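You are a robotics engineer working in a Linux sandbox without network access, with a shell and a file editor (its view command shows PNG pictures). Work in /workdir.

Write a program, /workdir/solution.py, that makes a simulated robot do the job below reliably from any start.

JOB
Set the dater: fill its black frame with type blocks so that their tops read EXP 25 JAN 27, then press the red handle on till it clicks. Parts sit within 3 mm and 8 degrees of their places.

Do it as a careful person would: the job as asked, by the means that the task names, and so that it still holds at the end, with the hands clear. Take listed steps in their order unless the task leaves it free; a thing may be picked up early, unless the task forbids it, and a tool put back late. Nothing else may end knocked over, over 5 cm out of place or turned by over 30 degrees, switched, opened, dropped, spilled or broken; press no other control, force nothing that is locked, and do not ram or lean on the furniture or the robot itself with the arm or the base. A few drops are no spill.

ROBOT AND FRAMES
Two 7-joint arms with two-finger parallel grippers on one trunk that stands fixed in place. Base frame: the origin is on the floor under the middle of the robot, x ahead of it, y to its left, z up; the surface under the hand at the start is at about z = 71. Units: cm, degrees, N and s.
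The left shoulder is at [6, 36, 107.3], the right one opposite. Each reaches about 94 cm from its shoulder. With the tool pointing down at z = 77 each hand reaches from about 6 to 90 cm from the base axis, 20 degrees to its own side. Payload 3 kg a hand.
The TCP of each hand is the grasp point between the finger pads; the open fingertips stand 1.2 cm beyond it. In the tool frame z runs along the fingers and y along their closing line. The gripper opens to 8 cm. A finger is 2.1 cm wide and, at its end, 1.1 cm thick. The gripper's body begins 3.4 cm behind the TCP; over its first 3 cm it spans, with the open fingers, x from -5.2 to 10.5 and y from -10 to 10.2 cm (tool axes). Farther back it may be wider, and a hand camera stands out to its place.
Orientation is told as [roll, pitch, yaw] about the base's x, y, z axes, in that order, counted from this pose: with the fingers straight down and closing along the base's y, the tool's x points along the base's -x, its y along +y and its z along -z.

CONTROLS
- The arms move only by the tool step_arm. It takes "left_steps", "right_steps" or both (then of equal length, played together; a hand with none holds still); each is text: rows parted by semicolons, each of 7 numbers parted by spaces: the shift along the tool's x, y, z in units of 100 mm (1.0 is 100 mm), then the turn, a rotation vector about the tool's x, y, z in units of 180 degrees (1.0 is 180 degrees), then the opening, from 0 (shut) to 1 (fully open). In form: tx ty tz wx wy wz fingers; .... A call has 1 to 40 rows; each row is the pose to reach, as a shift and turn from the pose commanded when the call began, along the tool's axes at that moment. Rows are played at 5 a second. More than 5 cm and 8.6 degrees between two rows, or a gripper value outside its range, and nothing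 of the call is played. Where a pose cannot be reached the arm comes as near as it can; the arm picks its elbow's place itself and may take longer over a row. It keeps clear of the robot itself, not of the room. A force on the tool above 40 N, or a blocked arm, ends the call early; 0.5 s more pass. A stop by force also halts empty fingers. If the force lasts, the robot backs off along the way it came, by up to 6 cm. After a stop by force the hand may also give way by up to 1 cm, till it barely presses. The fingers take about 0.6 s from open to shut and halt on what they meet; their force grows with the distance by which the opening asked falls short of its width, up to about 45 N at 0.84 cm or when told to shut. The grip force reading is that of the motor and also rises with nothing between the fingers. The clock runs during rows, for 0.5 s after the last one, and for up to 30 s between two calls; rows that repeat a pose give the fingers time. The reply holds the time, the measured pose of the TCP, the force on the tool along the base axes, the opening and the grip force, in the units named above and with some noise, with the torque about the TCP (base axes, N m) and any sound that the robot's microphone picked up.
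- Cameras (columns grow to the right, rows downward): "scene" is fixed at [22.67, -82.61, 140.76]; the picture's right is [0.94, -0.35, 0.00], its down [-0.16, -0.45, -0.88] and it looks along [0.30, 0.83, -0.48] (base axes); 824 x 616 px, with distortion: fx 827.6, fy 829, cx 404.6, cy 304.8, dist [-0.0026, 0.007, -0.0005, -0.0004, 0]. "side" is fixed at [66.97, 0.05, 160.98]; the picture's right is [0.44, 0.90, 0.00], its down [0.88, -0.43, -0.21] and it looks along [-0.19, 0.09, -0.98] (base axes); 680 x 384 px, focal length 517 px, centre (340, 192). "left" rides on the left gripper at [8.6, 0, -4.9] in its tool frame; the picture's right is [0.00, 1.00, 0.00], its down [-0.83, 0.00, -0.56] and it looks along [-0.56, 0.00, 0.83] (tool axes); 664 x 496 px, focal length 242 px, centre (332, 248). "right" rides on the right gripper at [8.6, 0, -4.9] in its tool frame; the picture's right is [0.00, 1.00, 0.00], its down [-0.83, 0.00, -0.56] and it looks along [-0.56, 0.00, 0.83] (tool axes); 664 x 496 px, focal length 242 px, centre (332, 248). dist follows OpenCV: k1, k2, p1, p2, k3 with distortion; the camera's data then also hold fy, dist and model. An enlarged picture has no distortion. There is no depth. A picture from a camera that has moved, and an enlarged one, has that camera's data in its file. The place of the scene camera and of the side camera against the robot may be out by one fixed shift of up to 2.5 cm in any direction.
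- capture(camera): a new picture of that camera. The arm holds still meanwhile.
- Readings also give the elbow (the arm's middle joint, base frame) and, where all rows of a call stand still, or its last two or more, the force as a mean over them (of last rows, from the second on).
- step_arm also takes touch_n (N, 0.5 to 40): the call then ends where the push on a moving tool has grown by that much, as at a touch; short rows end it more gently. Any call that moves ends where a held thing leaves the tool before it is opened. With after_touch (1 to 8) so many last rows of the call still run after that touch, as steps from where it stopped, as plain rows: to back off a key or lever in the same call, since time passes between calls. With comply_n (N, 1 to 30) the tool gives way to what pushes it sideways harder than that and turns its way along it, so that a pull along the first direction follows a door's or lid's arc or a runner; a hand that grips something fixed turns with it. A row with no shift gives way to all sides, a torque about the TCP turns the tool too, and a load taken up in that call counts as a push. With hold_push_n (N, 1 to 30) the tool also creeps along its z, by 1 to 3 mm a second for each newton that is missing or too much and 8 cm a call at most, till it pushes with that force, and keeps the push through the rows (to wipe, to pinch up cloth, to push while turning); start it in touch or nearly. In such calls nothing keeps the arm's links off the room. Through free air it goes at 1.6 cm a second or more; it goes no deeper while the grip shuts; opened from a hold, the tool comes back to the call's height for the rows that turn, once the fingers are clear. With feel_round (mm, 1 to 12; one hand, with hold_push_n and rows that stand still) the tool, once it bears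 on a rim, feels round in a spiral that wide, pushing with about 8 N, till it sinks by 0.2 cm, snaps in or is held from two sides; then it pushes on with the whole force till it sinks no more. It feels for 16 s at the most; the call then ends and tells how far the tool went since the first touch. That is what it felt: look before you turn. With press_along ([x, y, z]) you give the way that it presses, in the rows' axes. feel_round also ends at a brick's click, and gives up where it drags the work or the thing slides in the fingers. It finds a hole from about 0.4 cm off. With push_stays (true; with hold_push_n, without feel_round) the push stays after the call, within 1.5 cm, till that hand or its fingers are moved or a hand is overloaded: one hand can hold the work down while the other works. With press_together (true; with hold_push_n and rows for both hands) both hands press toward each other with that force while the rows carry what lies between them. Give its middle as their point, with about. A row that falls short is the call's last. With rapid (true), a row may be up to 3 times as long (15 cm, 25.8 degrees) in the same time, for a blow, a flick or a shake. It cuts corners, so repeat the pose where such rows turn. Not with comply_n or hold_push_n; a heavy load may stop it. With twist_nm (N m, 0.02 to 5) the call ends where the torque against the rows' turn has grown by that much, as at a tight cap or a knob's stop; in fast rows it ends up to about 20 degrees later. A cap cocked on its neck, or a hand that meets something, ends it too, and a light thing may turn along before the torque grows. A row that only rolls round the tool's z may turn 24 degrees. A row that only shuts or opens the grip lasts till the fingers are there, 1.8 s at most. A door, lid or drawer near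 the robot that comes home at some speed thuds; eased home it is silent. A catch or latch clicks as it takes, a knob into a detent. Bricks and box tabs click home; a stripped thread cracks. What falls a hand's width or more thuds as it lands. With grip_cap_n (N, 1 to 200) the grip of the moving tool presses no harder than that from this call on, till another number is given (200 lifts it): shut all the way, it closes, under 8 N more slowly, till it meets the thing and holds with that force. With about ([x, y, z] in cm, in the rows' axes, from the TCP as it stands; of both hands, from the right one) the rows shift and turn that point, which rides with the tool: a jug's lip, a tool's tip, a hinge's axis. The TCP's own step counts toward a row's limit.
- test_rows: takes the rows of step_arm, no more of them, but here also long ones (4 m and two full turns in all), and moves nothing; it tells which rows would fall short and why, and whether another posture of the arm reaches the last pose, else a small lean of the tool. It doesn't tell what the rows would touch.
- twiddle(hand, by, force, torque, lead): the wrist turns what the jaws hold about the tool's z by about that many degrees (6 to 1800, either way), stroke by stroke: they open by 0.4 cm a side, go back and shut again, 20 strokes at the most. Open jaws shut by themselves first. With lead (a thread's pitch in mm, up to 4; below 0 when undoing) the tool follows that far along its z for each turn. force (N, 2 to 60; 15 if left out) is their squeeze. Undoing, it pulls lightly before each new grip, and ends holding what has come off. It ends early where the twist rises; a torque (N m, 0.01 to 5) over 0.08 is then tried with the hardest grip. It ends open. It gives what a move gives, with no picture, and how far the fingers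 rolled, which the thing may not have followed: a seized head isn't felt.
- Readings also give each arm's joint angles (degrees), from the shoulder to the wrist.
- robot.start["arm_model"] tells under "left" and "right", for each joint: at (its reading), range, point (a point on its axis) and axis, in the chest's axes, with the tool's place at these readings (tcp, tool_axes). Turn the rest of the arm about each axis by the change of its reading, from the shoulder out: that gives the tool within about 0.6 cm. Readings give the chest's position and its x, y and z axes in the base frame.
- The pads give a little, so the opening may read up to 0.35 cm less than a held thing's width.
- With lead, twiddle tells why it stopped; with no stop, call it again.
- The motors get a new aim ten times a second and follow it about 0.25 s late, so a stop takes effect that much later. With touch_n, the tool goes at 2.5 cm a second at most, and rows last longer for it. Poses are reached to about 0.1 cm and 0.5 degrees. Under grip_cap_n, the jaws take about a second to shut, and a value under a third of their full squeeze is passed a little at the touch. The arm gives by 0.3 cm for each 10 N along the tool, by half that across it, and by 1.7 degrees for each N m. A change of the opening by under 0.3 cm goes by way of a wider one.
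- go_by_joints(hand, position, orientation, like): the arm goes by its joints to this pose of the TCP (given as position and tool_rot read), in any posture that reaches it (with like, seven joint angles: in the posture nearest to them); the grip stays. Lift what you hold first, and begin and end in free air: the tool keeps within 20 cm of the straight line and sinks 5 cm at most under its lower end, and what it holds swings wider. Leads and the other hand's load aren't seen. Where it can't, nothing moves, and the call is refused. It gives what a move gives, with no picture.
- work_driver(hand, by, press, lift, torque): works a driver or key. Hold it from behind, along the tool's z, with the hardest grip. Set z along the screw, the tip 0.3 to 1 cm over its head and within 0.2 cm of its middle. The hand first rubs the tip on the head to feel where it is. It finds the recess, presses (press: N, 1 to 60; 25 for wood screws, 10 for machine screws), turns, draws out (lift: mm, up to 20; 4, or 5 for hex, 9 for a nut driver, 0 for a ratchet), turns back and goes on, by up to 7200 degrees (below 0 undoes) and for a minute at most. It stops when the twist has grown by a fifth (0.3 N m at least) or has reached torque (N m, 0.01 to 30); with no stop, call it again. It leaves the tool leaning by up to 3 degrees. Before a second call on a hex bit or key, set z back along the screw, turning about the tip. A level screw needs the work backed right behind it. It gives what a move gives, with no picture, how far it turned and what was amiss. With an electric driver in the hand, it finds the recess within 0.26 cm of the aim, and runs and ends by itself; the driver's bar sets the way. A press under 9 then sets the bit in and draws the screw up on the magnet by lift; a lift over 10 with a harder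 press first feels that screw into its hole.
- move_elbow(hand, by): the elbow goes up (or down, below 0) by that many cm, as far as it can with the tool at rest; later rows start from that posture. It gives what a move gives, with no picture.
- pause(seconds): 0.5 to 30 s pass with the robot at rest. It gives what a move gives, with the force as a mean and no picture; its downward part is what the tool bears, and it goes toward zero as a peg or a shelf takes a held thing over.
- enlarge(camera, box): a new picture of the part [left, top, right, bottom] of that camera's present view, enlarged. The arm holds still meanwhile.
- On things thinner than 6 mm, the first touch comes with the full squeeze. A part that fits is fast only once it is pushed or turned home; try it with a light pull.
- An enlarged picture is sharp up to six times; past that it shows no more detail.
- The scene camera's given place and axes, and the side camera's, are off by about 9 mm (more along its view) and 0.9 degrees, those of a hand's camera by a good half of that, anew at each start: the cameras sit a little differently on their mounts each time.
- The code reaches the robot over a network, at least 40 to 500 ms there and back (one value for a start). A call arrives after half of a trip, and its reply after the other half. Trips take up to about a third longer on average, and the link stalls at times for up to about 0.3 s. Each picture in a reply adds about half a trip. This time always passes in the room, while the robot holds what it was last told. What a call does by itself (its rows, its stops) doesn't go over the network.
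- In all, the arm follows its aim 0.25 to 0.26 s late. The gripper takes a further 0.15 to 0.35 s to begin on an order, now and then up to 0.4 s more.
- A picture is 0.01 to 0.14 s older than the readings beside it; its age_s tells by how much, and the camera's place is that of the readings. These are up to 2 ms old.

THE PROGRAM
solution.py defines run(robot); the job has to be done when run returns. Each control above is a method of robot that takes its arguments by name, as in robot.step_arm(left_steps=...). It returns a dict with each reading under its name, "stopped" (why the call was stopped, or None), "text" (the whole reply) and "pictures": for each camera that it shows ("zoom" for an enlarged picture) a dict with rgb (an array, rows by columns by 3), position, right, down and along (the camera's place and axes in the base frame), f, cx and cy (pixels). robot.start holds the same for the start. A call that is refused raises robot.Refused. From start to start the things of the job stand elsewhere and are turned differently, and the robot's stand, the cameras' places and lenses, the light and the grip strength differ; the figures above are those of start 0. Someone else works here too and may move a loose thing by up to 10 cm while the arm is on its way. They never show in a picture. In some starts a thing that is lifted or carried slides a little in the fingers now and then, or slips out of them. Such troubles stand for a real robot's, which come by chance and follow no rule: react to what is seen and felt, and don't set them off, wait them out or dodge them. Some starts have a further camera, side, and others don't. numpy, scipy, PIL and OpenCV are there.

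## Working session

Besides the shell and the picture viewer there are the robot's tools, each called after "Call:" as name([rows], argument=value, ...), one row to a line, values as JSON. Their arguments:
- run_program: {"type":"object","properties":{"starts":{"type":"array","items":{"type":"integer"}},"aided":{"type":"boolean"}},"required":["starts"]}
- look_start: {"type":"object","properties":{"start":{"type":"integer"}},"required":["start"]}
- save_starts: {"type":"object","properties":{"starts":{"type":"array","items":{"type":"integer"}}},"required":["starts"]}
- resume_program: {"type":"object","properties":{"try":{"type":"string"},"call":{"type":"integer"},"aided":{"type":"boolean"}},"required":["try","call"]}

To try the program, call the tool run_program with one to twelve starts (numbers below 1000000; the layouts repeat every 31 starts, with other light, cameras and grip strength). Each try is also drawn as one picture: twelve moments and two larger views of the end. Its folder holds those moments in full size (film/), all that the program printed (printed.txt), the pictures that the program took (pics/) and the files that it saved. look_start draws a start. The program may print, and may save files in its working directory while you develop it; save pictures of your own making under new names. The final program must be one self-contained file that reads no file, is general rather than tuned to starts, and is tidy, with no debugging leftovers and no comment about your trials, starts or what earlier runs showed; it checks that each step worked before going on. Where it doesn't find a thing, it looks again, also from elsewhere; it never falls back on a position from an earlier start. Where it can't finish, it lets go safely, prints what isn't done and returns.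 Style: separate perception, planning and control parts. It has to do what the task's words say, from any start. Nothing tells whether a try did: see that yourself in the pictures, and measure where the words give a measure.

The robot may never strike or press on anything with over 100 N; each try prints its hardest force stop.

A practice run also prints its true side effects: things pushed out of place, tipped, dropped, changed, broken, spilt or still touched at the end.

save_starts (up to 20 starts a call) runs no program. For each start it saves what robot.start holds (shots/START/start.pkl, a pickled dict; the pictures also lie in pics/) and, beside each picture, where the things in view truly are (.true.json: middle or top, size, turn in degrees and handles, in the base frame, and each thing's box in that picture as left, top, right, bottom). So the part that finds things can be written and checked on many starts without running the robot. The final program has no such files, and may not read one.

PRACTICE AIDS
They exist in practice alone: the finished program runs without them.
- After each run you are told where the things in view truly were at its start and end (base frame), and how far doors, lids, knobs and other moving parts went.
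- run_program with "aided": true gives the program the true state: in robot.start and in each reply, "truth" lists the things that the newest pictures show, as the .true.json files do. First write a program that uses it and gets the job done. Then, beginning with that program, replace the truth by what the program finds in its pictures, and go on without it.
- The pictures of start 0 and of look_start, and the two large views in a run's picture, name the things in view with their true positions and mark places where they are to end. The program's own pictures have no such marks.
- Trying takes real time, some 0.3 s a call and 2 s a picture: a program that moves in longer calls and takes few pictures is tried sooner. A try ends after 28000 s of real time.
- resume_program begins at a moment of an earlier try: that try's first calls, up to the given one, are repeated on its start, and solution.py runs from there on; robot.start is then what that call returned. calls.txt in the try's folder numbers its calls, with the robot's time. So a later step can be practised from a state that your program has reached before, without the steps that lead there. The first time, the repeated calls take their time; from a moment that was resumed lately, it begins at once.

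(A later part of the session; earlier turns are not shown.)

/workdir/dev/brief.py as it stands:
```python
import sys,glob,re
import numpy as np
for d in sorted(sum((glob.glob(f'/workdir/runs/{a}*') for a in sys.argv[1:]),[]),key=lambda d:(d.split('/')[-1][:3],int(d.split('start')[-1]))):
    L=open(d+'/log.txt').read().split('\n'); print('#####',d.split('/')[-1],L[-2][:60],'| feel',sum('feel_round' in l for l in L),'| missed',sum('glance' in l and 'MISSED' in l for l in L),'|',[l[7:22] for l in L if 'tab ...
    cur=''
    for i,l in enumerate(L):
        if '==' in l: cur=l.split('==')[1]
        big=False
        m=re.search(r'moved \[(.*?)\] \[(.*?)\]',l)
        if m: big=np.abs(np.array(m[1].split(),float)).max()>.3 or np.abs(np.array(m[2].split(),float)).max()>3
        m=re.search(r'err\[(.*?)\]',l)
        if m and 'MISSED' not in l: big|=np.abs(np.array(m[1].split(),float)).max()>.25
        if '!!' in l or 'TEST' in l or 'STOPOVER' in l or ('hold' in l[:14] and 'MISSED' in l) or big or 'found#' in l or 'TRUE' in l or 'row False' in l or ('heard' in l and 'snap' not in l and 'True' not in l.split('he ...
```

Call:
run_program(starts=[23,32,33,35,36,38,39,41,42,44], aided=true)

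```text
start 23: the program ran to its end; ended at 345 s after 250 calls; force stops 0; side effects: none; picture: runs/025_start23/film.png
truly, at the start (base frame, cm): exp type block middle [58.9, 10.3, 72.5], turned 170.0 degrees; two type block middle [68.1, -10.8, 72.5], turned -69.0 degrees; five type block middle [51.0, 2.7, 72.5], turned -105.0 degrees; jan type block middle [64.2, 16.0, 72.5], turned 21.0 degrees; two type block middle [47.9, -1.1, 72.5], turned -132.0 degrees; seven type block middle [60.6, -11.1, 72.5], turned 161.0 degrees; dater handle middle [77.7, 6.7, 73.8], turned -150.0 degrees; three type block middle [51.1, -11.9, 72.9], turned -135.0 degrees; kitchen scale tare button middle [65.0, -24.7, 72.9], slid to -0.0 (shut 0.0, open 0.2); jun type block middle [58.9, -4.0, 72.9], turned -135.0 degrees; one type block middle [53.0, -1.4, 72.9], turned -135.0 degrees; kitchen scale middle [75.0, -26.9, 71.9], turned -135.0 degrees; dater frame middle [69.6, 14.5, 72.8], turned -135.0 degrees; order card middle [83.8, -15.2, 71.0], turned -47.0 degrees; black marker pen middle [82.0, -2.6, 71.9], turned 135.0 degrees
truly, at the end (base frame, cm): exp type block middle [73.3, 18.1, 73.1], turned -135.0 degrees; two type block middle [71.6, 16.4, 73.1], turned -135.0 degrees; five type block middle [70.3, 15.1, 73.1], turned -135.0 degrees; jan type block middle [68.5, 13.3, 73.1], turned -135.0 degrees; two type block middle [66.8, 11.5, 73.1], turned -135.0 degrees; seven type block middle [65.5, 10.3, 73.1], turned -135.0 degrees; dater handle middle [69.6, 14.5, 76.3], turned -135.0 degrees; dater frame middle [69.6, 14.5, 72.8], turned -135.0 degrees; jun type block middle [58.9, -4.0, 72.9], turned -135.0 degrees; marker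 cap middle [85.6, 0.7, 72.0], turned 134.0 degrees; black marker pen middle [82.0, -2.6, 71.9], turned 135.0 degrees; one type block middle [53.0, -1.4, 72.9], turned -135.0 degrees; three type block middle [51.1, -11.9, 72.9], turned -135.0 degrees; order card middle [83.8, -15.2, 71.0], turned -47.0 degrees; kitchen scale tare button middle [65.0, -24.7, 72.9], slid to -0.0 (shut 0.0, open 0.2)
truly, parts that move: kitchen scale tare button slides from 0 (shut) to 2 (open) mm: -0 at the start, -0 to -0 on the way, -0 at the end; right front corner flap tab turns from 0 (shut) to 60 (open) degrees: 0 at the start, 0 to 0 on the way, 0 at the end; right front corner flap turns from 0 (shut) to 90 (open) degrees: 0 at the start, 0 to 0 on the way, 0 at the end; top cabinet drawer slides from 0 (shut) to 455 (open) mm: 0 at the start, 0 to 0 on the way, 0 at the end
The dater reads EXP 25 JAN 27 and its handle is on.

start 32: the program ran to its end; ended at 152 s after 93 calls; force stops 0; side effects: none; picture: runs/025_start32/film.png
truly, at the start (base frame, cm): exp type block middle [84.5, 18.9, 72.5], turned 72.0 degrees; two type block middle [64.7, 5.5, 72.5], turned 74.0 degrees; five type block middle [51.9, -2.1, 72.5], turned 51.0 degrees; jan type block middle [73.8, -11.5, 72.5], turned 60.0 degrees; two type block middle [62.1, -18.6, 72.5], turned -62.0 degrees; seven type block middle [67.5, 1.5, 72.5], turned -163.0 degrees; dater handle middle [81.0, 6.7, 73.8], turned -130.0 degrees; kitchen scale tare button middle [68.5, -28.2, 72.9], slid to -0.0 (shut 0.0, open 0.2); three type block middle [54.6, -15.4, 72.9], turned -135.0 degrees; jun type block middle [62.4, -7.6, 72.9], turned -135.0 degrees; one type block middle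 [56.6, -4.9, 72.9], turned -135.0 degrees; kitchen scale middle [78.5, -30.4, 71.9], turned -135.0 degrees; order card middle [87.3, -18.7, 71.0], turned -47.0 degrees; black marker pen middle [85.6, -6.1, 71.9], turned 135.0 degrees; dater frame middle [73.2, 11.0, 72.8], turned -135.0 degrees; marker cap middle [89.2, -2.8, 72.0], turned 134.0 degrees
truly, at the end (base frame, cm): exp type block middle [84.5, 18.9, 72.5], turned 72.0 degrees; two type block middle [71.9, 10.1, 73.5], turned -45.0 degrees; five type block middle [51.9, -2.1, 72.5], turned 51.0 degrees; jan type block middle [73.8, -11.5, 72.5], turned 60.0 degrees; two type block middle [62.1, -18.6, 72.5], turned -62.0 degrees; seven type block middle [67.5, 1.5, 72.5], turned -163.0 degrees; dater handle middle [81.0, 6.7, 73.8], turned -130.0 degrees; jun type block middle [62.4, -7.6, 72.9], turned -135.0 degrees; one type block middle [56.6, -4.9, 72.9], turned -135.0 degrees; three type block middle [54.6, -15.4, 72.9], turned -135.0 degrees; dater frame middle [73.2, 11.0, 72.8], turned -135.0 degrees; black marker pen middle [85.6, -6.1, 71.9], turned 135.0 degrees; kitchen scale tare button middle [68.5, -28.2, 72.9], slid to -0.0 (shut 0.0, open 0.2); marker cap middle [89.2, -2.8, 72.0], turned 134.0 degrees; order card middle [87.3, -18.7, 71.0], turned -47.0 degrees; kitchen scale middle [78.5, -30.4, 71.9], turned -135.0 degrees
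truly, parts that move: kitchen scale tare button slides from 0 (shut) to 2 (open) mm: -0 at the start, -0 to -0 on the way, -0 at the end; top cabinet drawer slides from 0 (shut) to 455 (open) mm: 0 at the start, 0 to 0 on the way, 0 at the end; right front corner flap tab turns from 0 (shut) to 60 (open) degrees: 0 at the start, 0 to 0 on the way, 0 at the end
Stopped because there is no way to get hold of the 2 block. Not done: setting the EXP block, setting the 2 block, setting the 5 block, setting the JAN block, setting the 2 block, setting the 7 block, pressing the handle on.

start 33: the program ran to its end; ended at 263 s after 187 calls; force stops 0; side effects: none; picture: runs/025_start33/film.png
truly, at the start (base frame, cm): exp type block middle [67.8, -13.0, 72.5], turned -116.0 degrees; two type block middle [81.8, 5.2, 72.5], turned 35.0 degrees; five type block middle [63.4, 5.9, 72.5], turned 24.0 degrees; jan type block middle [89.1, 7.2, 72.5], turned 120.0 degrees; two type block middle [68.0, 1.6, 72.5], turned -71.0 degrees; seven type block middle [62.8, -15.1, 72.5], turned -80.0 degrees; dater handle middle [75.6, -3.3, 73.8], turned -139.0 degrees; kitchen scale tare button middle [68.5, -28.2, 72.9], slid to -0.0 (shut 0.0, open 0.2); three type block middle [54.6, -15.4, 72.9], turned -135.0 degrees; kitchen scale middle [78.5, -30.4, 71.9], turned -135.0 degrees; jun type block middle [62.4, -7.6, 72.9], turned -135.0 degrees; one type block middle [56.6, -4.9, 72.9], turned -135.0 degrees; dater frame middle [73.2, 11.0, 72.8], turned -135.0 degrees; order card middle [87.3, -18.7, 71.0], turned -47.0 degrees; black marker pen middle [85.6, -6.1, 71.9], turned 135.0 degrees; ink pad middle [90.1, -47.7, 71.8], turned -135.0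 degrees
truly, at the end (base frame, cm): exp type block middle [76.9, 14.7, 73.1], turned -135.0 degrees; two type block middle [75.1, 12.9, 73.1], turned -135.0 degrees; five type block middle [73.8, 11.6, 73.1], turned -135.0 degrees; jan type block middle [89.1, 7.2, 72.5], turned 120.0 degrees; two type block middle [70.3, 8.2, 73.1], turned -135.0 degrees; seven type block middle [69.0, 6.8, 73.1], turned -135.0 degrees; dater handle middle [75.6, -3.3, 73.8], turned -139.0 degrees; jun type block middle [62.4, -7.6, 72.9], turned -135.0 degrees; one type block middle [56.6, -4.9, 72.9], turned -135.0 degrees; three type block middle [54.6, -15.4, 72.9], turned -135.0 degrees; dater frame middle [73.2, 11.0, 72.8], turned -135.0 degrees; black marker pen middle [85.6, -6.1, 71.9], turned 135.0 degrees; kitchen scale tare button middle [68.5, -28.2, 72.9], slid to -0.0 (shut 0.0, open 0.2); marker cap middle [89.2, -2.8, 72.0], turned 134.0 degrees; order card middle [87.3, -18.7, 71.0], turned -47.0 degrees; kitchen scale middle [78.5, -30.4, 71.9], turned -135.0 degrees
truly, parts that move: kitchen scale tare button slides from 0 (shut) to 2 (open) mm: -0 at the start, -0 to -0 on the way, -0 at the end; top cabinet drawer slides from 0 (shut) to 455 (open) mm: 0 at the start, 0 to 0 on the way, 0 at the end; right front corner flap turns from 0 (shut) to 90 (open) degrees: 0 at the start, 0 to 0 on the way, 0 at the end
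Stopped because there is no way to get hold of the JAN block. Not done: setting the JAN block, pressing the handle on.

start 35: the program ran to its end; ended at 327 s after 246 calls; force stops 0; side effects: none; picture: runs/025_start35/film.png
truly, at the start (base frame, cm): exp type block middle [70.2, 4.4, 72.5], turned 65.0 degrees; two type block middle [59.0, -5.5, 72.5], turned -42.0 degrees; five type block middle [54.8, -10.2, 72.5], turned -77.0 degrees; jan type block middle [51.2, -14.9, 72.5], turned 158.0 degrees; two type block middle [66.0, -2.4, 72.5], turned 169.0 degrees; seven type block middle [63.9, -9.4, 72.5], turned -135.0 degrees; dater handle middle [66.8, 8.7, 73.8], turned -133.0 degrees; dater frame middle [62.6, 14.5, 72.8], turned -135.0 degrees; kitchen scale tare button middle [57.9, -24.7, 72.9], slid to -0.0 (shut 0.0, open 0.2); three type block middle [44.0, -11.9, 72.9], turned -135.0 degrees; jun type block middle [51.8, -4.0, 72.9], turned -135.0 degrees; kitchen scale middle [67.9, -26.9, 71.9], turned -135.0 degrees; one type block middle [46.0, -1.4, 72.9], turned -135.0 degrees; marker cap middle [78.6, 0.7, 72.0], turned 134.0 degrees; order card middle [76.7, -15.2, 71.0], turned -47.0 degrees; black marker pen middle [74.9, -2.6, 71.9], turned 135.0 degrees
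truly, at the end (base frame, cm): exp type block middle [66.3, 18.1, 73.1], turned -135.0 degrees; two type block middle [59.7, 11.5, 73.1], turned -135.0 degrees; five type block middle [63.3, 15.1, 73.1], turned -135.0 degrees; jan type block middle [61.5, 13.3, 73.1], turned -135.0 degrees; two type block middle [64.5, 16.3, 73.1], turned -135.0 degrees; seven type block middle [58.4, 10.3, 73.1], turned -135.0 degrees; dater handle middle [62.6, 14.5, 76.3], turned -135.0 degrees; dater frame middle [62.6, 14.5, 72.8], turned -135.0 degrees; jun type block middle [51.8, -4.0, 72.9], turned -135.0 degrees; marker cap middle [78.6, 0.7, 72.0], turned 134.0 degrees; black marker pen middle [74.9, -2.6, 71.9], turned 135.0 degrees; one type block middle [46.0, -1.4, 72.9], turned -135.0 degrees; three type block middle [44.0, -11.9, 72.9], turned -135.0 degrees; order card middle [76.7, -15.2, 71.0], turned -47.0 degrees; kitchen scale tare button middle [57.9, -24.7, 72.9], slid to -0.0 (shut 0.0, open 0.2)
truly, parts that move: kitchen scale tare button slides from 0 (shut) to 2 (open) mm: -0 at the start, -0 to -0 on the way, -0 at the end; right front corner flap tab turns from 0 (shut) to 60 (open) degrees: 0 at the start, 0 to 0 on the way, 0 at the end
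The dater reads EXP 25 JAN 27 and its handle is on.

start 36: the program ran to its end; ended at 334 s after 238 calls; force stops 1, the hardest at 40 N; side effects: none; picture: runs/025_start36/film.png
truly, at the start (base frame, cm): exp type block middle [59.1, -5.1, 72.5], turned 58.0 degrees; two type block middle [56.7, 0.8, 72.5], turned -44.0 degrees; five type block middle [46.4, 6.1, 72.9], turned -135.0 degrees; jan type block middle [54.0, 19.9, 72.5], turned 160.0 degrees; two type block middle [66.5, 9.6, 72.5], turned -137.0 degrees; seven type block middle [70.8, 15.6, 72.5], turned -117.0 degrees; dater handle middle [81.4, 18.6, 73.8], turned 52.0 degrees; kitchen scale tare button middle [61.4, -14.1, 72.9], slid to -0.0 (shut 0.0, open 0.2); kitchen scale middle [71.4, -16.3, 71.9], turned -135.0 degrees; three type block middle [47.5, -1.3, 72.9], turned -135.0 degrees; dater frame middle [66.1, 25.1, 72.8], turned -135.0 degrees; jun type block middle [55.4, 6.6, 72.9], turned -135.0 degrees; order card middle [80.3, -4.6, 71.0], turned -47.0 degrees; one type block middle [49.5, 9.2, 72.9], turned -135.0 degrees; ink pad middle [83.1, -33.6, 71.8], turned -135.0 degrees; rubber stamp middle [89.8, -24.7, 74.9], turned -131.0 degrees
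truly, at the end (base frame, cm): exp type block middle [69.8, 28.8, 73.1], turned -135.0 degrees; two type block middle [63.3, 22.2, 73.1], turned -135.0 degrees; five type block middle [66.8, 25.8, 73.1], turned -135.0 degrees; jan type block middle [65.1, 24.0, 73.1], turned -135.0 degrees; two type block middle [68.1, 27.0, 73.1], turned -135.0 degrees; seven type block middle [62.0, 20.9, 73.1], turned -135.0 degrees; dater handle middle [66.2, 25.1, 76.3], turned 45.0 degrees; dater frame middle [66.2, 25.1, 72.8], turned -135.0 degrees; jun type block middle [55.4, 6.6, 72.9], turned -135.0 degrees; marker cap middle [82.1, 11.3, 72.0], turned 134.0 degrees; black marker pen middle [78.5, 8.0, 71.9], turned 135.0 degrees; one type block middle [49.5, 9.2, 72.9], turned -135.0 degrees; three type block middle [47.5, -1.3, 72.9], turned -135.0 degrees; order card middle [80.3, -4.6, 71.0], turned -47.0 degrees; kitchen scale tare button middle [61.4, -14.1, 72.9], slid to -0.0 (shut 0.0, open 0.2)
truly, parts that move: kitchen scale tare button slides from 0 (shut) to 2 (open) mm: -0 at the start, -0 to -0 on the way, -0 at the end; top cabinet drawer slides from 0 (shut) to 455 (open) mm: 0 at the start, 0 to 0 on the way, 0 at the end; right front corner flap tab turns from 0 (shut) to 60 (open) degrees: 0 at the start, 0 to 0 on the way, 0 at the end; right front corner flap turns from 0 (shut) to 90 (open) degrees: 0 at the start, 0 to 0 on the way, 0 at the end; right front corner flap turns from 0 (shut) to 90 (open) degrees: 0 at the start, 0 to 0 on the way, 0 at the end
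The dater reads EXP 25 JAN 27 and its handle is on.

start 38: the program ran to its end; ended at 339 s after 239 calls; force stops 0; side effects: none; picture: runs/025_start38/film.png
truly, at the start (base frame, cm): exp type block middle [57.5, 0.3, 72.5], turned 24.0 degrees; two type block middle [50.1, -11.8, 72.5], turned -69.0 degrees; five type block middle [52.0, 16.5, 72.5], turned -152.0 degrees; jan type block middle [59.1, -7.2, 72.5], turned 155.0 degrees; two type block middle [37.9, 2.3, 72.5], turned 107.0 degrees; seven type block middle [61.0, 10.0, 72.5], turned -92.0 degrees; dater handle middle [71.2, 13.6, 73.8], turned -136.0 degrees; kitchen scale tare button middle [57.9, -17.6, 72.9], slid to -0.0 (shut 0.0, open 0.2); kitchen scale middle [67.9, -19.8, 71.9], turned -135.0 degrees; three type block middle [44.0, -4.8, 72.9], turned -135.0 degrees; jun type block middle [51.8, 3.1, 72.9], turned -135.0 degrees; one type block middle [46.0, 5.7, 72.9], turned -135.0 degrees; order card middle [76.7, -8.1, 71.0], turned -47.0 degrees; dater frame middle [62.6, 21.6, 72.8], turned -135.0 degrees; black marker pen middle [74.9, 4.5, 71.9], turned 135.0 degrees; card offcut middle [84.1, -17.7, 71.0], turned -115.0 degrees
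truly, at the end (base frame, cm): exp type block middle [66.2, 25.2, 73.1], turned -135.0 degrees; two type block middle [59.6, 18.7, 73.1], turned -135.0 degrees; five type block middle [63.2, 22.2, 73.1], turned -135.0 degrees; jan type block middle [61.4, 20.5, 73.1], turned -135.0 degrees; two type block middle [64.5, 23.5, 73.1], turned -135.0 degrees; seven type block middle [58.4, 17.4, 73.1], turned -135.0 degrees; dater handle middle [62.6, 21.6, 76.3], turned -135.0 degrees; dater frame middle [62.6, 21.6, 72.8], turned -135.0 degrees; jun type block middle [51.8, 3.1, 72.9], turned -135.0 degrees; marker cap middle [78.6, 7.8, 72.0], turned 134.0 degrees; black marker pen middle [74.9, 4.5, 71.9], turned 135.0 degrees; one type block middle [46.0, 5.7, 72.9], turned -135.0 degrees; three type block middle [44.0, -4.8, 72.9], turned -135.0 degrees; order card middle [76.7, -8.1, 71.0], turned -47.0 degrees; kitchen scale tare button middle [57.9, -17.6, 72.9], slid to -0.0 (shut 0.0, open 0.2)
truly, parts that move: kitchen scale tare button slides from 0 (shut) to 2 (open) mm: -0 at the start, -0 to -0 on the way, -0 at the end; top cabinet drawer slides from 0 (shut) to 455 (open) mm: 0 at the start, 0 to 0 on the way, 0 at the end; right front corner flap tab turns from 0 (shut) to 60 (open) degrees: 0 at the start, 0 to 0 on the way, 0 at the end
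The dater reads EXP 25 JAN 27 and its handle is on.

start 39: the program ran to its end; ended at 385 s after 246 calls; force stops 0; side effects: none; picture: runs/025_start39/film.png
truly, at the start (base frame, cm): exp type block middle [74.0, 6.3, 72.5], turned 146.0 degrees; two type block middle [84.4, 14.1, 72.5], turned 6.0 degrees; five type block middle [47.1, 5.2, 72.5], turned 47.0 degrees; jan type block middle [54.9, -8.3, 72.5], turned -69.0 degrees; two type block middle [72.8, 0.2, 72.5], turned -130.0 degrees; seven type block middle [66.4, 3.3, 72.5], turned -130.0 degrees; dater handle middle [81.7, 22.2, 73.8], turned -129.0 degrees; kitchen scale tare button middle [65.0, -17.6, 72.9], slid to -0.0 (shut 0.0, open 0.2); kitchen scale middle [75.0, -19.8, 71.9], turned -135.0 degrees; three type block middle [51.1, -4.8, 72.9], turned -135.0 degrees; dater frame middle [69.7, 21.6, 72.8], turned -135.0 degrees; jun type block middle [58.9, 3.0, 72.9], turned -135.0 degrees; one type block middle [53.0, 5.7, 72.9], turned -135.0 degrees; order card middle [83.8, -8.1, 71.0], turned -47.0 degrees; ink pad middle [86.6, -37.1, 71.8], turned -135.0 degrees; card offcut middle [91.2, -17.7, 71.0], turned -115.0 degrees
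truly, at the end (base frame, cm): exp type block middle [73.3, 25.2, 73.1], turned -135.0 degrees; two type block middle [71.5, 23.4, 73.1], turned -135.0 degrees; five type block middle [70.3, 22.2, 73.1], turned -135.0 degrees; jan type block middle [68.5, 20.4, 73.1], turned -135.0 degrees; two type block middle [66.7, 18.6, 73.1], turned -135.0 degrees; seven type block middle [65.4, 17.3, 73.1], turned -135.0 degrees; dater handle middle [69.7, 21.5, 76.3], turned -135.0 degrees; dater frame middle [69.7, 21.5, 72.8], turned -135.0 degrees; jun type block middle [58.9, 3.0, 72.9], turned -135.0 degrees; marker cap middle [85.6, 7.8, 72.0], turned 134.0 degrees; black marker pen middle [82.0, 4.5, 71.9], turned 135.0 degrees; one type block middle [53.0, 5.7, 72.9], turned -135.0 degrees; three type block middle [51.1, -4.8, 72.9], turned -135.0 degrees; order card middle [83.8, -8.1, 71.0], turned -47.0 degrees; kitchen scale tare button middle [65.0, -17.6, 72.9], slid to -0.0 (shut 0.0, open 0.2)
truly, parts that move: kitchen scale tare button slides from 0 (shut) to 2 (open) mm: -0 at the start, -0 to -0 on the way, -0 at the end; right front corner flap turns from 0 (shut) to 90 (open) degrees: 0 at the start, 0 to 0 on the way, 0 at the end; right front corner flap tab turns from 0 (shut) to 60 (open) degrees: 0 at the start, 0 to 0 on the way, 0 at the end; right front corner flap turns from 0 (shut) to 90 (open) degrees: 0 at the start, 0 to 0 on the way, 0 at the end; right front corner flap turns from 0 (shut) to 90 (open) degrees: 0 at the start, 0 to 0 on the way, 0 at the end
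The dater reads EXP 25 JAN 27 and its handle is on.

start 41: the program ran to its end; ended at 469 s after 333 calls; force stops 0; side effects: none; picture: runs/025_start41/film.png
truly, at the start (base frame, cm): exp type block middle [76.9, 2.1, 72.5], turned -53.0 degrees; two type block middle [78.0, -9.1, 72.5], turned -119.0 degrees; five type block middle [79.2, -4.4, 72.5], turned -92.0 degrees; jan type block middle [72.1, 16.9, 72.5], turned -121.0 degrees; two type block middle [71.7, -15.9, 72.5], turned 170.0 degrees; seven type block middle [68.4, 9.2, 72.5], turned 31.0 degrees; dater handle middle [88.4, 9.5, 73.8], turned -100.0 degrees; three type block middle [58.1, -11.9, 72.9], turned -135.0 degrees; one type block middle [60.1, -1.4, 72.9], turned -135.0 degrees; kitchen scale tare button middle [72.1, -24.7, 72.9], slid to -0.0 (shut 0.0, open 0.2); jun type block middle [66.0, -4.0, 72.9], turned -135.0 degrees; dater frame middle [76.7, 14.5, 72.8], turned -135.0 degrees; kitchen scale middle [82.0, -26.9, 71.9], turned -135.0 degrees
truly, at the end (base frame, cm): exp type block middle [80.4, 18.2, 73.1], turned -135.0 degrees; two type block middle [78.7, 16.4, 73.1], turned -135.0 degrees; five type block middle [77.4, 15.1, 73.1], turned -135.0 degrees; jan type block middle [75.7, 13.4, 73.1], turned -135.0 degrees; two type block middle [73.8, 11.6, 73.1], turned -135.0 degrees; seven type block middle [72.6, 10.4, 73.1], turned -135.0 degrees; dater handle middle [76.7, 14.5, 76.3], turned -135.0 degrees; dater frame middle [76.7, 14.5, 72.8], turned -135.0 degrees; jun type block middle [66.0, -4.0, 72.9], turned -135.0 degrees; marker cap middle [92.7, 0.7, 72.0], turned 134.0 degrees; black marker pen middle [89.1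, -2.6, 71.9], turned 135.0 degrees; one type block middle [60.1, -1.4, 72.9], turned -135.0 degrees; three type block middle [58.1, -11.9, 72.9], turned -135.0 degrees; order card middle [90.9, -15.2, 71.0], turned -47.0 degrees; kitchen scale tare button middle [72.1, -24.7, 72.9], slid to -0.0 (shut 0.0, open 0.2)
truly, parts that move: kitchen scale tare button slides from 0 (shut) to 2 (open) mm: -0 at the start, -0 to -0 on the way, -0 at the end; top cabinet drawer slides from 0 (shut) to 455 (open) mm: 0 at the start, 0 to 0 on the way, 0 at the end; right front corner flap tab turns from 0 (shut) to 60 (open) degrees: 0 at the start, 0 to 0 on the way, 0 at the end; right front corner flap turns from 0 (shut) to 90 (open) degrees: 0 at the start, 0 to 0 on the way, 0 at the end
The dater reads EXP 25 JAN 27 and its handle is on.

start 42: the program ran to its end; ended at 702 s after 430 calls; force stops 0; side effects: none; picture: runs/025_start42/film.png
truly, at the start (base frame, cm): exp type block middle [72.7, -11.5, 72.5], turned 112.0 degrees; two type block middle [70.4, -4.9, 72.5], turned 111.0 degrees; five type block middle [75.9, -15.5, 72.5], turned -164.0 degrees; jan type block middle [62.4, -22.5, 72.5], turned -100.0 degrees; two type block middle [61.9, 0.2, 72.5], turned 8.0 degrees; seven type block middle [66.7, -27.3, 72.5], turned 128.0 degrees; dater handle middle [81.9, -3.8, 73.8], turned 63.0 degrees; three type block middle [54.6, -22.5, 72.9], turned -135.0 degrees; kitchen scale tare button middle [68.5, -35.3, 72.9], slid to -0.0 (shut 0.0, open 0.2); jun type block middle [62.4, -14.6, 72.9], turned -135.0 degrees; one type block middle [56.6, -12.0, 72.9], turned -135.0 degrees; kitchen scale middle [78.5, -37.5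, 71.9], turned -135.0 degrees; dater frame middle [73.2, 3.9, 72.8], turned -135.0 degrees; order card middle [87.3, -25.8, 71.0], turned -47.0 degrees
truly, at the end (base frame, cm): exp type block middle [76.8, 7.6, 73.1], turned -135.0 degrees; two type block middle [75.0, 5.8, 73.1], turned -135.0 degrees; five type block middle [73.7, 4.5, 73.1], turned -135.0 degrees; jan type block middle [72.0, 2.8, 73.1], turned -135.0 degrees; two type block middle [70.2, 1.0, 73.1], turned -135.0 degrees; seven type block middle [69.0, -0.3, 73.1], turned -135.0 degrees; dater handle middle [73.1, 3.9, 76.3], turned 45.0 degrees; dater frame middle [73.1, 3.9, 72.8], turned -135.0 degrees; jun type block middle [62.4, -14.6, 72.9], turned -135.0 degrees; marker cap middle [89.2, -9.9, 72.0], turned 134.0 degrees; black marker pen middle [85.6, -13.2, 71.9], turned 135.0 degrees; one type block middle [56.6, -12.0, 72.9], turned -135.0 degrees; three type block middle [54.6, -22.5, 72.9], turned -135.0 degrees; order card middle [87.3, -25.8, 71.0], turned -47.0 degrees; kitchen scale tare button middle [68.5, -35.3, 72.9], slid to -0.0 (shut 0.0, open 0.2)
truly, parts that move: kitchen scale tare button slides from 0 (shut) to 2 (open) mm: -0 at the start, -0 to -0 on the way, -0 at the end; top cabinet drawer slides from 0 (shut) to 455 (open) mm: 0 at the start, 0 to 0 on the way, 0 at the end; right front corner flap tab turns from 0 (shut) to 60 (open) degrees: 0 at the start, 0 to 0 on the way, 0 at the end; right front corner flap turns from 0 (shut) to 90 (open) degrees: 0 at the start, 0 to 0 on the way, 0 at the end
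The dater reads EXP 25 JAN 27 and its handle is on.

start 44: the program ran to its end; ended at 611 s after 368 calls; force stops 0; side effects: none; picture: runs/025_start44/film.png
truly, at the start (base frame, cm): exp type block middle [65.7, -11.1, 72.5], turned 116.0 degrees; two type block middle [62.4, -18.1, 72.5], turned 23.0 degrees; five type block middle [63.3, 1.3, 72.5], turned -102.0 degrees; jan type block middle [55.4, -19.9, 72.5], turned 110.0 degrees; two type block middle [71.2, -6.4, 72.5], turned 64.0 degrees; seven type block middle [66.0, -2.0, 72.5], turned -143.0 degrees; dater handle middle [77.6, 4.4, 73.8], turned -160.0 degrees; kitchen scale tare button middle [61.4, -28.2, 72.9], slid to -0.0 (shut 0.0, open 0.2); three type block middle [47.5, -15.4, 72.9], turned -135.0 degrees; dater frame middle [66.1, 11.0, 72.8], turned -135.0 degrees; jun type block middle [55.4, -7.6, 72.9], turned -135.0 degrees; one type block middle [49.5, -4.9, 72.9], turned -135.0 degrees; kitchen scale middle [71.4, -30.4, 71.9], turned -135.0 degrees; order card middle [80.3, -18.7, 71.0], turned -47.0 degrees
truly, at the end (base frame, cm): exp type block middle [69.8, 14.7, 73.1], turned -135.0 degrees; two type block middle [63.2, 8.1, 73.1], turned -135.0 degrees; five type block middle [66.7, 11.6, 73.1], turned -135.0 degrees; jan type block middle [65.0, 9.9, 73.1], turned -135.0 degrees; two type block middle [68.0, 12.8, 73.1], turned -135.0 degrees; seven type block middle [61.9, 6.8, 73.1], turned -135.0 degrees; dater handle middle [66.1, 11.0, 76.3], turned -135.0 degrees; dater frame middle [66.1, 11.0, 72.8], turned -135.0 degrees; jun type block middle [55.4, -7.6, 72.9], turned -135.0 degrees; marker cap middle [82.1, -2.8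, 72.0], turned 134.0 degrees; black marker pen middle [78.5, -6.1, 71.9], turned 135.0 degrees; one type block middle [49.5, -4.9, 72.9], turned -135.0 degrees; three type block middle [47.5, -15.4, 72.9], turned -135.0 degrees; order card middle [80.3, -18.7, 71.0], turned -47.0 degrees; kitchen scale tare button middle [61.4, -28.2, 72.9], slid to -0.0 (shut 0.0, open 0.2)
truly, parts that move: kitchen scale tare button slides from 0 (shut) to 2 (open) mm: -0 at the start, -0 to -0 on the way, -0 at the end; right front corner flap tab turns from 0 (shut) to 60 (open) degrees: 0 at the start, 0 to 0 on the way, 0 at the end; right front corner flap turns from 0 (shut) to 90 (open) degrees: 0 at the start, 0 to 0 on the way, 0 at the end; right front corner flap turns from 0 (shut) to 90 (open) degrees: 0 at the start, 0 to 0 on the way, 0 at the end; right front corner flap turns from 0 (shut) to 90 (open) degrees: 0 at the start, 0 to 0 on the way, 0 at the end; top cabinet drawer slides from 0 (shut) to 455 (open) mm: 0 at the start, 0 to 0 on the way, 0 at the end
The dater reads EXP 25 JAN 27 and its handle is on.
```

```bash
cd /workdir; python3 dev/brief.py 025 | cut -c1-260 | head -90
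```

```text
##### 025_start23  345.3 end calls 250 real 458 cpu 80 | feel 1 | missed 1 | ['table 70.96 fra'] ['0.021']
 JAN 3    288.2   hold#201 moved [ 0.02 -0.08  0.36] [0.1 3.2 0. ] [68.42 13.49 77.69 | -135.0 t3.2]  err[-0.03  0.16 -0.01] yaw-0.0 tilt 3
##### 025_start32  151.5 end calls 93 real 242 cpu 50 | feel 0 | missed 0 | ['table 70.96 fra'] ['0.023']
 2 1      104.6 !! Dropped the part slipped out of the fingers in play
 2 1      104.6 !! search 2 near [73.29 11.48 80.76]
 2 1      132.1    found#80 ['[62.15 -18.67 73.96 | -61.9 t0.0]', '[71.41 10.61 71.80 | -158.2 t180.0]']
 2 1      138.2   glance#83 2 seen [71.39 10.66 71.80 | -99.2 t180.0] res 0 err[-0.51  0.56 -0.2 ] yaw176.0 tilt 151
 2 1      151.5 !! Unfinished there is no way to get hold of the 2 block in plan
##### 025_start33  262.6 end calls 187 real 372 cpu 68 | feel 0 | missed 0 | ['table 70.96 fra'] ['0.021']
 JAN 3    262.6 !! Unfinished there is no way to get hold of the JAN block in plan
##### 025_start35  327.2 end calls 246 real 412 cpu 68 | feel 0 | missed 1 | ['table 70.92 fra'] ['0.022']
##### 025_start36  333.6 end calls 238 real 416 cpu 65 | feel 0 | missed 2 | ['table 70.96 fra'] ['0.017']
 7 5      206.0 !! FORCE STOP #143
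##### 025_start38  338.6 end calls 239 real 450 cpu 73 | feel 0 | missed 0 | ['table 71.04 fra'] ['0.021']
##### 025_start39  384.7 end calls 246 real 480 cpu 78 | feel 1 | missed 0 | ['table 70.95 fra'] ['0.022']
 5 2      117.3 !! search 5 near None
 5 2      135.3    found#77 ['[46.84 5.22 73.95 | 47.7 t0.0]']
##### 025_start41  469.3 end calls 333 real 551 cpu 96 | feel 1 | missed 0 | ['table 70.94 fra'] ['0.021', '0.035']
 2 1       75.5   plan STOPOVER cost 12.7 HELPER open 2.6 tool [78.05 -9.16 73.74 | 151.1 l0.0] grasp [ 0.   0.  -0.2] goal [67.00 -13.00 73.94 | -120.0 t0.0]
 5 2      204.1   plan STOPOVER cost 13.7 fitter open 2.6 tool [78.90 -4.47 73.74 | 178.1 l25.0] grasp [-0.  -0.3 -0.2] goal [67.00 -13.00 73.94 | -120.0 t0.0]
##### 025_start42  702.3 end calls 430 real 708 cpu 114 | feel 1 | missed 4 | ['table 70.87 fra'] ['0.027', '0.039']
 5 2      123.0   plan STOPOVER cost 14.6 HELPER open 2.6 tool [75.87 -15.45 73.67 | 106.3 l0.0] grasp [ 0.   0.  -0.2] goal [73.00 -5.50 73.87 | 160.0 t0.0]
 7 5      322.8   plan STOPOVER cost 15.5 HELPER open 3.4 tool [66.63 -27.26 73.67 | 127.8 l0.0] grasp [ 0.   0.  -0.2] goal [71.50 -7.00 73.87 | 140.0 t0.0]
 EXP 0    442.8   plan STOPOVER cost 13.3 HELPER open 3.4 tool [72.66 -11.45 73.67 | 112.2 l0.0] grasp [ 0.   0.  -0.2] goal [71.50 -7.00 73.87 | 40.0 t0.0]
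 JAN 3    576.1   plan STOPOVER cost 11.7 fitter open 4.0 tool [62.32 -22.49 73.67 | -10.2 l15.0] grasp [ 0.   0.  -0.2] goal [80.50 15.50 73.87 | -100.0 t0.0]
##### 025_start44  610.6 end calls 368 real 610 cpu 96 | feel 1 | missed 3 | ['table 71.02 fra'] ['0.022', '0.034']
 JAN 3    332.2 !! Dropped the part slipped out of the fingers in play
 JAN 3    332.2 !! search JAN near [ 58.38 -10.8   80.45]
 JAN 3    347.1    found#213 ['[59.89 -22.13 72.42 | 133.5 t90.0]']
 JAN 3    378.5   plan STOPOVER cost 23.9 HELPER open 3.4 tool [59.78 -22.00 73.05 | 133.3 l30.0] grasp [ 0.62  0.   -0.2 ] goal [67.00 -1.00 74.02 | -60.0 t0.0]
 JAN 3    502.1 !! Dropped the part slipped out of the fingers in play
 JAN 3    502.1 !! search JAN near [65.63  5.51 80.58]
 JAN 3    505.8    found#299 ['[66.23 1.42 74.02 | -77.5 t0.0]']
 JAN 3    539.4   hold#323 moved [ 0.12 -0.03  0.58] [ 0.1 -2.6  0. ] [64.95 9.81 74.70 | -135.1 t2.5]  err[-0.1  -0.03 -0.  ] yaw-0.1 tilt 2
```

```bash
cd /workdir; cut -c1-250 runs/025_start32/log.txt; ls runs/025_start32
```

```text
  49.6 calibrated left doubt 0.023 mount [-0.01 -0.12 -0.36] [-0.4   0.11  0.32] z [73.97 74.36 74.36 74.36 73.92 73.92 73.96 73.94]
  73.7 measure_frame#48 True [73.23 10.95 73.43 | -135.0 t0.0]
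  73.7 table 70.96 frame [73.23 10.95 73.43 | -135.0 t0.0]
       5 [51.98 -2.09 73.97 | 51.3 t0.1] res 41
       1 [56.64 -4.99 74.52 | -134.8 t7.6] res 27
       JUN [62.50 -7.62 74.35 | -135.0 t0.2] res 23
       3 [54.65 -15.48 74.35 | -135.1 t1.2] res 24
       2 [64.77 5.40 73.96 | 74.5 t0.0] res 23
       7 [67.60 1.44 73.96 | -162.8 t0.0] res 21
       2 [62.15 -18.67 73.96 | -61.9 t0.0] res 19
       JAN [73.90 -11.54 73.96 | 60.0 t0.0] res 16
       EXP [84.53 18.83 73.96 | 72.3 t0.0] res 13
       handle [81.16 6.65 72.55 | 50.0 t0.1] res 0
  73.7 == 2 1
  79.4   glance#51 2 seen [64.78 5.45 73.96 | 74.1 t0.0] res 45 err[ 0.08 -0.05 -0.04] yaw0.1 tilt 0
  79.4   plan final cost 2.7 fitter open 3.4 tool [64.70 5.16 74.11 | -105.9 l0.0] grasp [-0.3   0.    0.15] goal [75.14 12.85 74.55 | -135.0 t0.0]
  87.8   glance#54 2 seen [64.77 5.44 73.96 | 74.3 t0.0] res 41 err[ 0.07 -0.06 -0.04] yaw0.3 tilt 0
  97.5   grip 2 gap 2.08 at [64.75 5.20 74.02 | -105.7 l0.2]
 104.6    #62 {} [73.29, 11.48, 80.76] [-0.3, 0.3, 0.1] 0.0 ['stopped in row 21 (left hand): the held thing left the tool; the commanded pose is now the measured one']
 104.6 !! Dropped the part slipped out of the fingers in play
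 104.6 !! search 2 near [73.29 11.48 80.76]
 132.1    found#80 ['[62.15 -18.67 73.96 | -61.9 t0.0]', '[71.41 10.61 71.80 | -158.2 t180.0]']
 138.2   glance#83 2 seen [71.39 10.66 71.80 | -99.2 t180.0] res 0 err[-0.51  0.56 -0.2 ] yaw176.0 tilt 151
 151.5 !! Unfinished there is no way to get hold of the 2 block in plan
 151.5 end calls 93 real 242 cpu 50
calls.txt
film
film.png
log.txt
pics
printed.txt
scene1.pkl
solution.py
```

```bash
cd /workdir; sed -n '/== JAN/,$p' runs/025_start33/log.txt | cut -c1-250; grep -B12 -A6 'FORCE STOP' runs/025_start36/log.txt | cut -c1-330; cat dev/pics.py; ls runs/025_start32/pics | tail -12
```

```text
 241.4 == JAN 3
 245.1   glance#177 JAN seen [89.10 7.30 73.96 | 120.3 t0.0] res 53 err[ 0.    0.1  -0.04] yaw0.3 tilt 0
 262.6 !! Unfinished there is no way to get hold of the JAN block in plan
 262.6 end calls 187 real 372 cpu 68
 168.4    #113 {'touch_n': 4.0} [63.3, 22.29, 74.69] [0.5, 0.7, 0.5] 2.11 ['stopped in row 12 (left hand): the force on the tool changed by as much as was asked; the commanded pose now l']
 168.4   touch at [-0.08  0.01  0.42]
 168.4   hold#114 moved [ 0.01 -0.03 -0.02] [-0.   0.1  0.1] [63.21 22.36 74.99 | -135.1 t0.2]  err[-0.08  0.16 -0.01] yaw0.9 tilt 0
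 168.4   in True [-0.08 -0.02  0.44]
 172.0   glance#117 2 seen [63.18 22.31 74.57 | -135.5 t0.5] res 43 err[-0.13  0.1  -0.03] yaw0.5 tilt 0
 172.0 == 7 5
 175.8   glance#121 7 seen [70.76 15.69 73.96 | -116.9 t0.0] res 49 err[-0.04  0.09 -0.04] yaw0.1 tilt 0
 175.8   plan final cost 1.4 fitter open 3.4 tool [70.62 15.42 73.76 | -116.9 l0.0] grasp [ 0.3  0.  -0.2] goal [61.89 21.01 74.55 | -135.0 t0.0]
 181.5   glance#124 7 MISSED [70.76 15.69 73.96 | -116.9 t0.0] res 49 err[-0.04  0.09 -0.04] yaw0.1 tilt 0
 185.0   glance#128 7 seen [70.78 15.68 73.96 | -116.8 t0.0] res 50 err[-0.02  0.08 -0.04] yaw0.2 tilt 0
 193.4   grip 7 gap 2.08 at [70.61 15.35 73.79 | -116.6 l0.1]
 201.1   hold#139 moved [-0.04 -0.12 -0.06] [-0.  -0.4 -0.2] [61.82 21.15 78.17 | -134.8 t0.1]  err[-0.08  0.05 -0.03] yaw0.2 tilt 0
 206.0 !! FORCE STOP #143
 206.0    #143 {'touch_n': 4.0} [61.79, 20.71, 74.72] [0.2, -0.4, -0.6] 2.08 ['stopped in row 12 (left hand): the force on the tool passed its limit at 40 N (the readings are from after the']
 206.0   touch at [-0.04  0.02  0.41]
 206.0   hold#144 moved [0.   0.01 0.02] [-0.   0.2  0.1] [61.95 21.02 74.94 | -135.4 t0.2]  err[-0.05  0.02 -0.06] yaw0.6 tilt 0
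 206.0   in True [-0.04  0.04  0.39]
 209.6   glance#147 7 seen [61.93 21.06 74.57 | -135.6 t0.2] res 43 err[-0.07  0.06 -0.03] yaw0.4 tilt 0
 209.6 == EXP 0
import sys,json,glob,os; import numpy as np, cv2
def path(run,n):
    d=glob.glob(f'/workdir/runs/{run}*')[0] if not os.path.isdir(f'/workdir/runs/{run}') else f'/workdir/runs/{run}'
    calls=[int(l.split()[0]) for l in open(d+'/calls.txt') if l.split()[-1] in('enlarge','capture')]
    fs=[f for f in sorted(glob.glob(d+'/pics/*.png')) if not os.path.basename(f).startswith('000')]
    return fs[calls.index(n)]
def load(run,n):
    f=path(run,n); p=json.load(open(f[:-4]+'.json')); p['rgb']=cv2.imread(f)[:,:,::-1]; return p
def mount(S,run,side='left'):
    import re
    l=[l for l in open(f'/workdir/runs/{run}/log.txt') if 'calibrated '+side in l][0]
    v=np.array(' '.join(re.findall(r'\[(.*?)\]',l)[:2]).split(),float); m=S.Mount(); m.error=S.small_pose(v); return m
if __name__=='__main__':
    ims=[]; run=None
    for a in sys.argv[1:]:
        if 'start' in a: run=a; continue
        im=cv2.resize(cv2.imread(path(run,int(a))),(400,300),interpolation=cv2.INTER_AREA); cv2.putText(im,run[4:]+' #'+a,(4,16),0,.5,(0,255,255),1); ims.append(im)
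    w=min(4,len(ims)); ims+=[ims[0]*0]*(-len(ims)%w)
    cv2.imwrite('/workdir/dev/t1.png',np.vstack([np.hstack(ims[i:i+w]) for i in range(0,len(ims),w)]))
094_zoom.json
094_zoom.png
100_zoom.json
100_zoom.png
104_zoom.json
104_zoom.png
109_left.json
109_left.png
112_left.json
112_left.png
115_left.json
115_left.png
```

View /workdir/runs/025_start32/film.png

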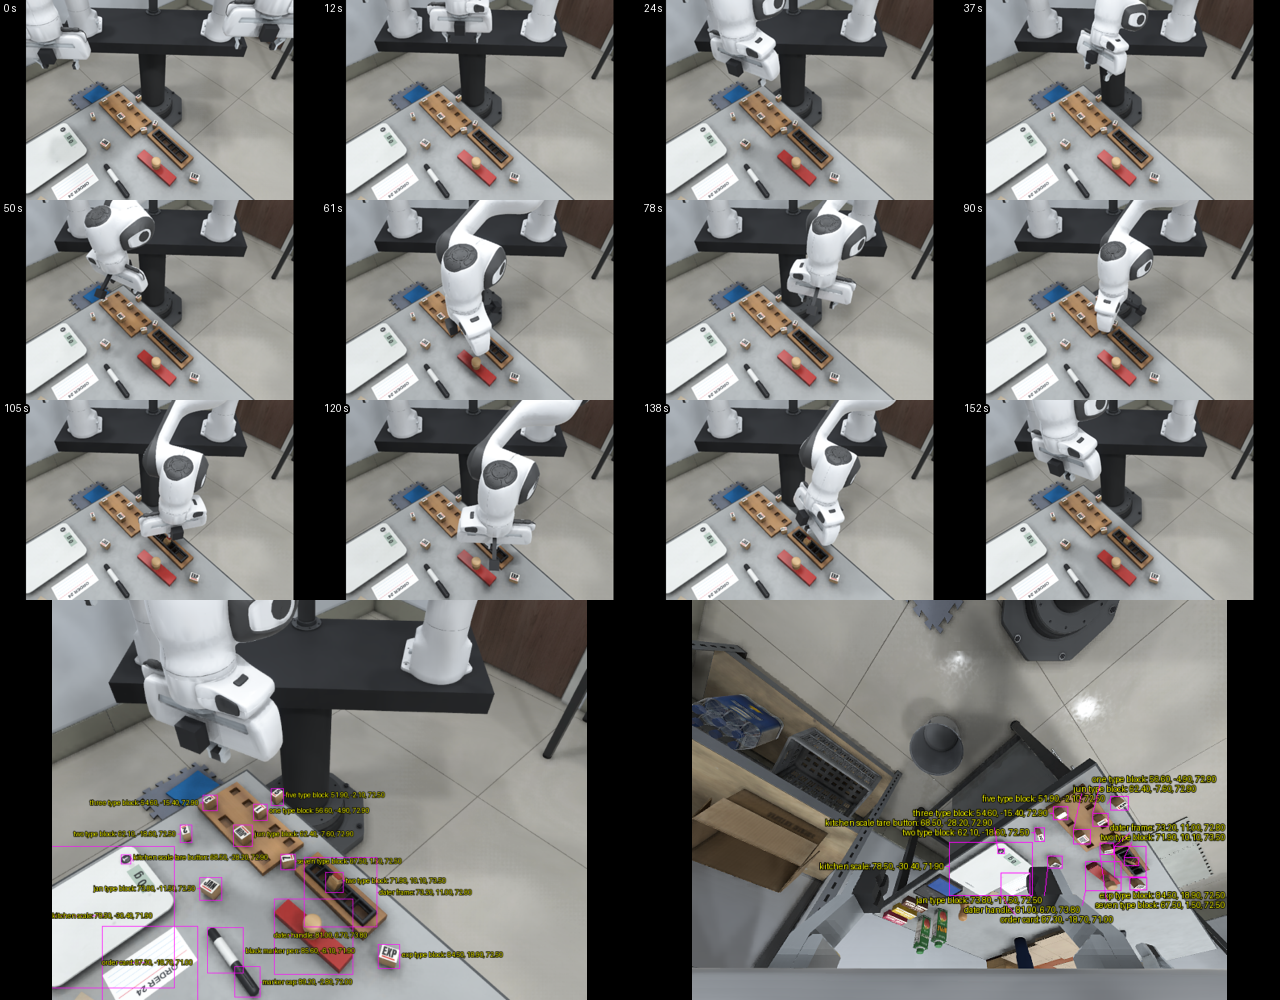

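```bash
cd /workdir; for d in runs/*_start2 runs/*_start33; do echo $d; [ -f $d/log.txt ] && sed -n '/== JAN/,/== handle/p' $d/log.txt | grep -E 'plan|glance|grip' | cut -c1-220 | head -12; done; cat dev/t_plan.py; cat runs/025_start33/log.txt | head -16
```

```text
runs/014_start2
runs/016_start2
 263.2   glance#187 JAN seen [89.11 7.14 74.03 | 120.3 t0.0] res 52 err[ 0.01 -0.06  0.03] yaw0.3 tilt 0
 278.9   plan STOPOVER cost 20.0 fitter open 4.7 tool [89.11 7.14 74.18 | -179.7 l50.0] grasp [0.   0.   0.15] goal [82.00 23.00 73.96 | 140.0 t0.0]
 287.9   glance#202 JAN seen [89.09 7.14 73.96 | 120.4 t1.3] res 62 err[-0.04 -0.05 -0.04] yaw0.4 tilt 0
 295.7   grip JAN gap 3.36 at [89.03 7.14 74.02 | -179.5 l48.8]
 312.6   glance#220 JAN seen [82.08 22.84 74.00 | 139.4 t0.8] res 61 err[ 0.06 -0.05 -0.  ] yaw0.4 tilt 0
 317.3   glance#224 JAN seen [82.10 22.88 73.99 | 139.3 t0.2] res 48 err[ 0.1  -0.02 -0.01] yaw0.3 tilt 0
 317.3   plan final cost 0.0 fitter open 3.4 tool [82.10 22.88 73.79 | -40.7 l0.2] grasp [ 0.   0.  -0.2] goal [72.07 9.76 74.57 | -135.0 t0.0]
 321.7   glance#227 JAN seen [82.06 22.88 73.99 | 139.4 t0.0] res 43 err[ 0.06 -0.03 -0.01] yaw0.4 tilt 0
 329.7   grip JAN gap 2.11 at [82.01 22.90 73.81 | -40.3 l0.4]
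 346.9   glance#246 JAN MISSED [72.09 9.74 74.87 | -135.2 t0.1] res 0 err[ 0.1  -0.16  0.27] yaw-0.2 tilt 0
 350.2   glance#250 JAN seen [71.97 9.79 74.61 | -134.9 t0.2] res 47 err[-0.03 -0.11  0.01] yaw0.1 tilt 0
 355.1   glance#256 2 seen [75.12 12.87 74.64 | -134.5 t1.0] res 49 err[ 0.04 -0.11  0.04] yaw0.5 tilt 0
runs/025_start33
 245.1   glance#177 JAN seen [89.10 7.30 73.96 | 120.3 t0.0] res 53 err[ 0.    0.1  -0.04] yaw0.3 tilt 0
 262.6 !! Unfinished there is no way to get hold of the JAN block in plan
import sys,pickle,time; sys.path.insert(0,'/workdir/dev'); import build; S=build.module(); import numpy as np, cv2, layouts
np.set_printoptions(precision=1,suppress=True)
N={'exp':'EXP','two':'2','five':'5','jan':'JAN','seven':'7','one':'1','jun':'JUN','three':'3'}
L=S.Reach(np.array([6,36,107.3]),-45); R=S.Reach(np.array([6,-36,107.3]),45)
def scene(s):
    th=layouts.things(s); sc=S.Scene(); g=sc.floor_grid()
    f=[t for t in th if t['name']=='dater frame']; sc.frame=S.level_pose([*(f[0]['centre'][:2] if f else (62.6,21.6)),73.5],-135)
    d=np.array(sc.frame[:2,3])-[69.6,21.6]; q=g[...,:2]-d
    def rect(c,size,yaw): return (np.abs((q-c)@S.turn(S.UP*yaw)[:2,:2])<np.array(size)/2).all(-1)
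    e=(q-[41.8,1.0])@S.turn(S.UP*45)[:2,:2]; sc.bare=(e[...,0]>0)&(e[...,1]<0)
    for c,size,yaw in (((75,-19.8),(17.5,22.5),-135),((83.8,-8.1),(13,8),-47),((83.2,5.6),(13,2.2),45),((55.3,3.0),(22,11.5),45)): sc.bare&=~rect(c,size,yaw)
    for t in th:
        if 'block' in t['name']: sc.parts.append(S.Part(N[t['name'].split()[0]],S.level_pose(np.array(t['centre'])+[0,0,1.5],t['yaw'])))
        if t['name']=='dater handle': sc.parts.append(S.Part(S.HANDLE,S.level_pose([*t["centre"][:2],72.6],t["yaw"])))
    return sc
def say(p,part): return '%s%s%s %.1f/%d'%(part.name,'' if p.final else '*','' if p.reach is L else 'R',p.cost,S.lean_of(part.pose@p.grasp))
if __name__=='__main__':
  for s in map(int,sys.argv[1:]):
    sc=scene(s); out=[]; t0=time.time()
    for k in (1,2,4,5,0,3,None):
        c=[b for b in sc.parts if b.name==(S.HANDLE if k is None else S.POCKETS[k][0]) and not getattr(b,"seated",0)]
        if not c: continue
        b=c[0]
        for it in range(3):
            P=S.Planner(sc,b,sc.seat(k),L,R).transfers()
            if not P: out.append('%s NONE %s'%(b.name,b.pose[:2,3])); b.seated=True; break
            out.append(say(P[0],b)); b.pose=P[0].goal
            if P[0].final: b.seated=True; break
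    print(s,'%.0fs'%(time.time()-t0),' | '.join(out))
  41.9 calibrated left doubt 0.021 mount [0.2  0.22 0.56] [-0.13 -0.28  0.01] z [74.39 73.98 73.99 74.39 74.02 74.39 74.02 74.04 74.01]
  56.9 measure_frame#40 True [73.24 11.04 73.43 | -134.9 t0.0]
  56.9 table 70.96 frame [73.24 11.04 73.43 | -134.9 t0.0]
       JUN [62.49 -7.47 74.39 | -134.9 t0.1] res 39
       7 [62.83 -15.03 73.98 | -79.6 t0.1] res 37
       EXP [67.85 -12.90 73.99 | -115.7 t0.2] res 29
       1 [56.64 -4.81 74.54 | -134.7 t5.2] res 28
       5 [63.47 5.97 73.96 | 23.9 t0.0] res 25
       3 [54.67 -15.29 74.39 | -135.1 t1.4] res 24
       2 [68.07 1.66 73.96 | -71.2 t0.0] res 21
       2 [81.88 5.31 73.96 | 34.9 t0.0] res 15
       JAN [89.12 7.33 73.96 | 120.3 t0.0] res 12
       handle [75.81 -3.24 72.55 | 41.1 t0.0] res 0
  56.9 == 2 1
  61.7   glance#43 2 seen [81.90 5.27 73.96 | 34.7 t0.0] res 49 err[ 0.1   0.07 -0.04] yaw-0.3 tilt 0
  61.7   plan final cost 10.5 fitter open 3.4 tool [81.90 5.27 73.76 | -145.3 l20.0] grasp [ 0.   0.  -0.2] goal [75.15 12.95 74.55 | -134.9 t0.0]
```

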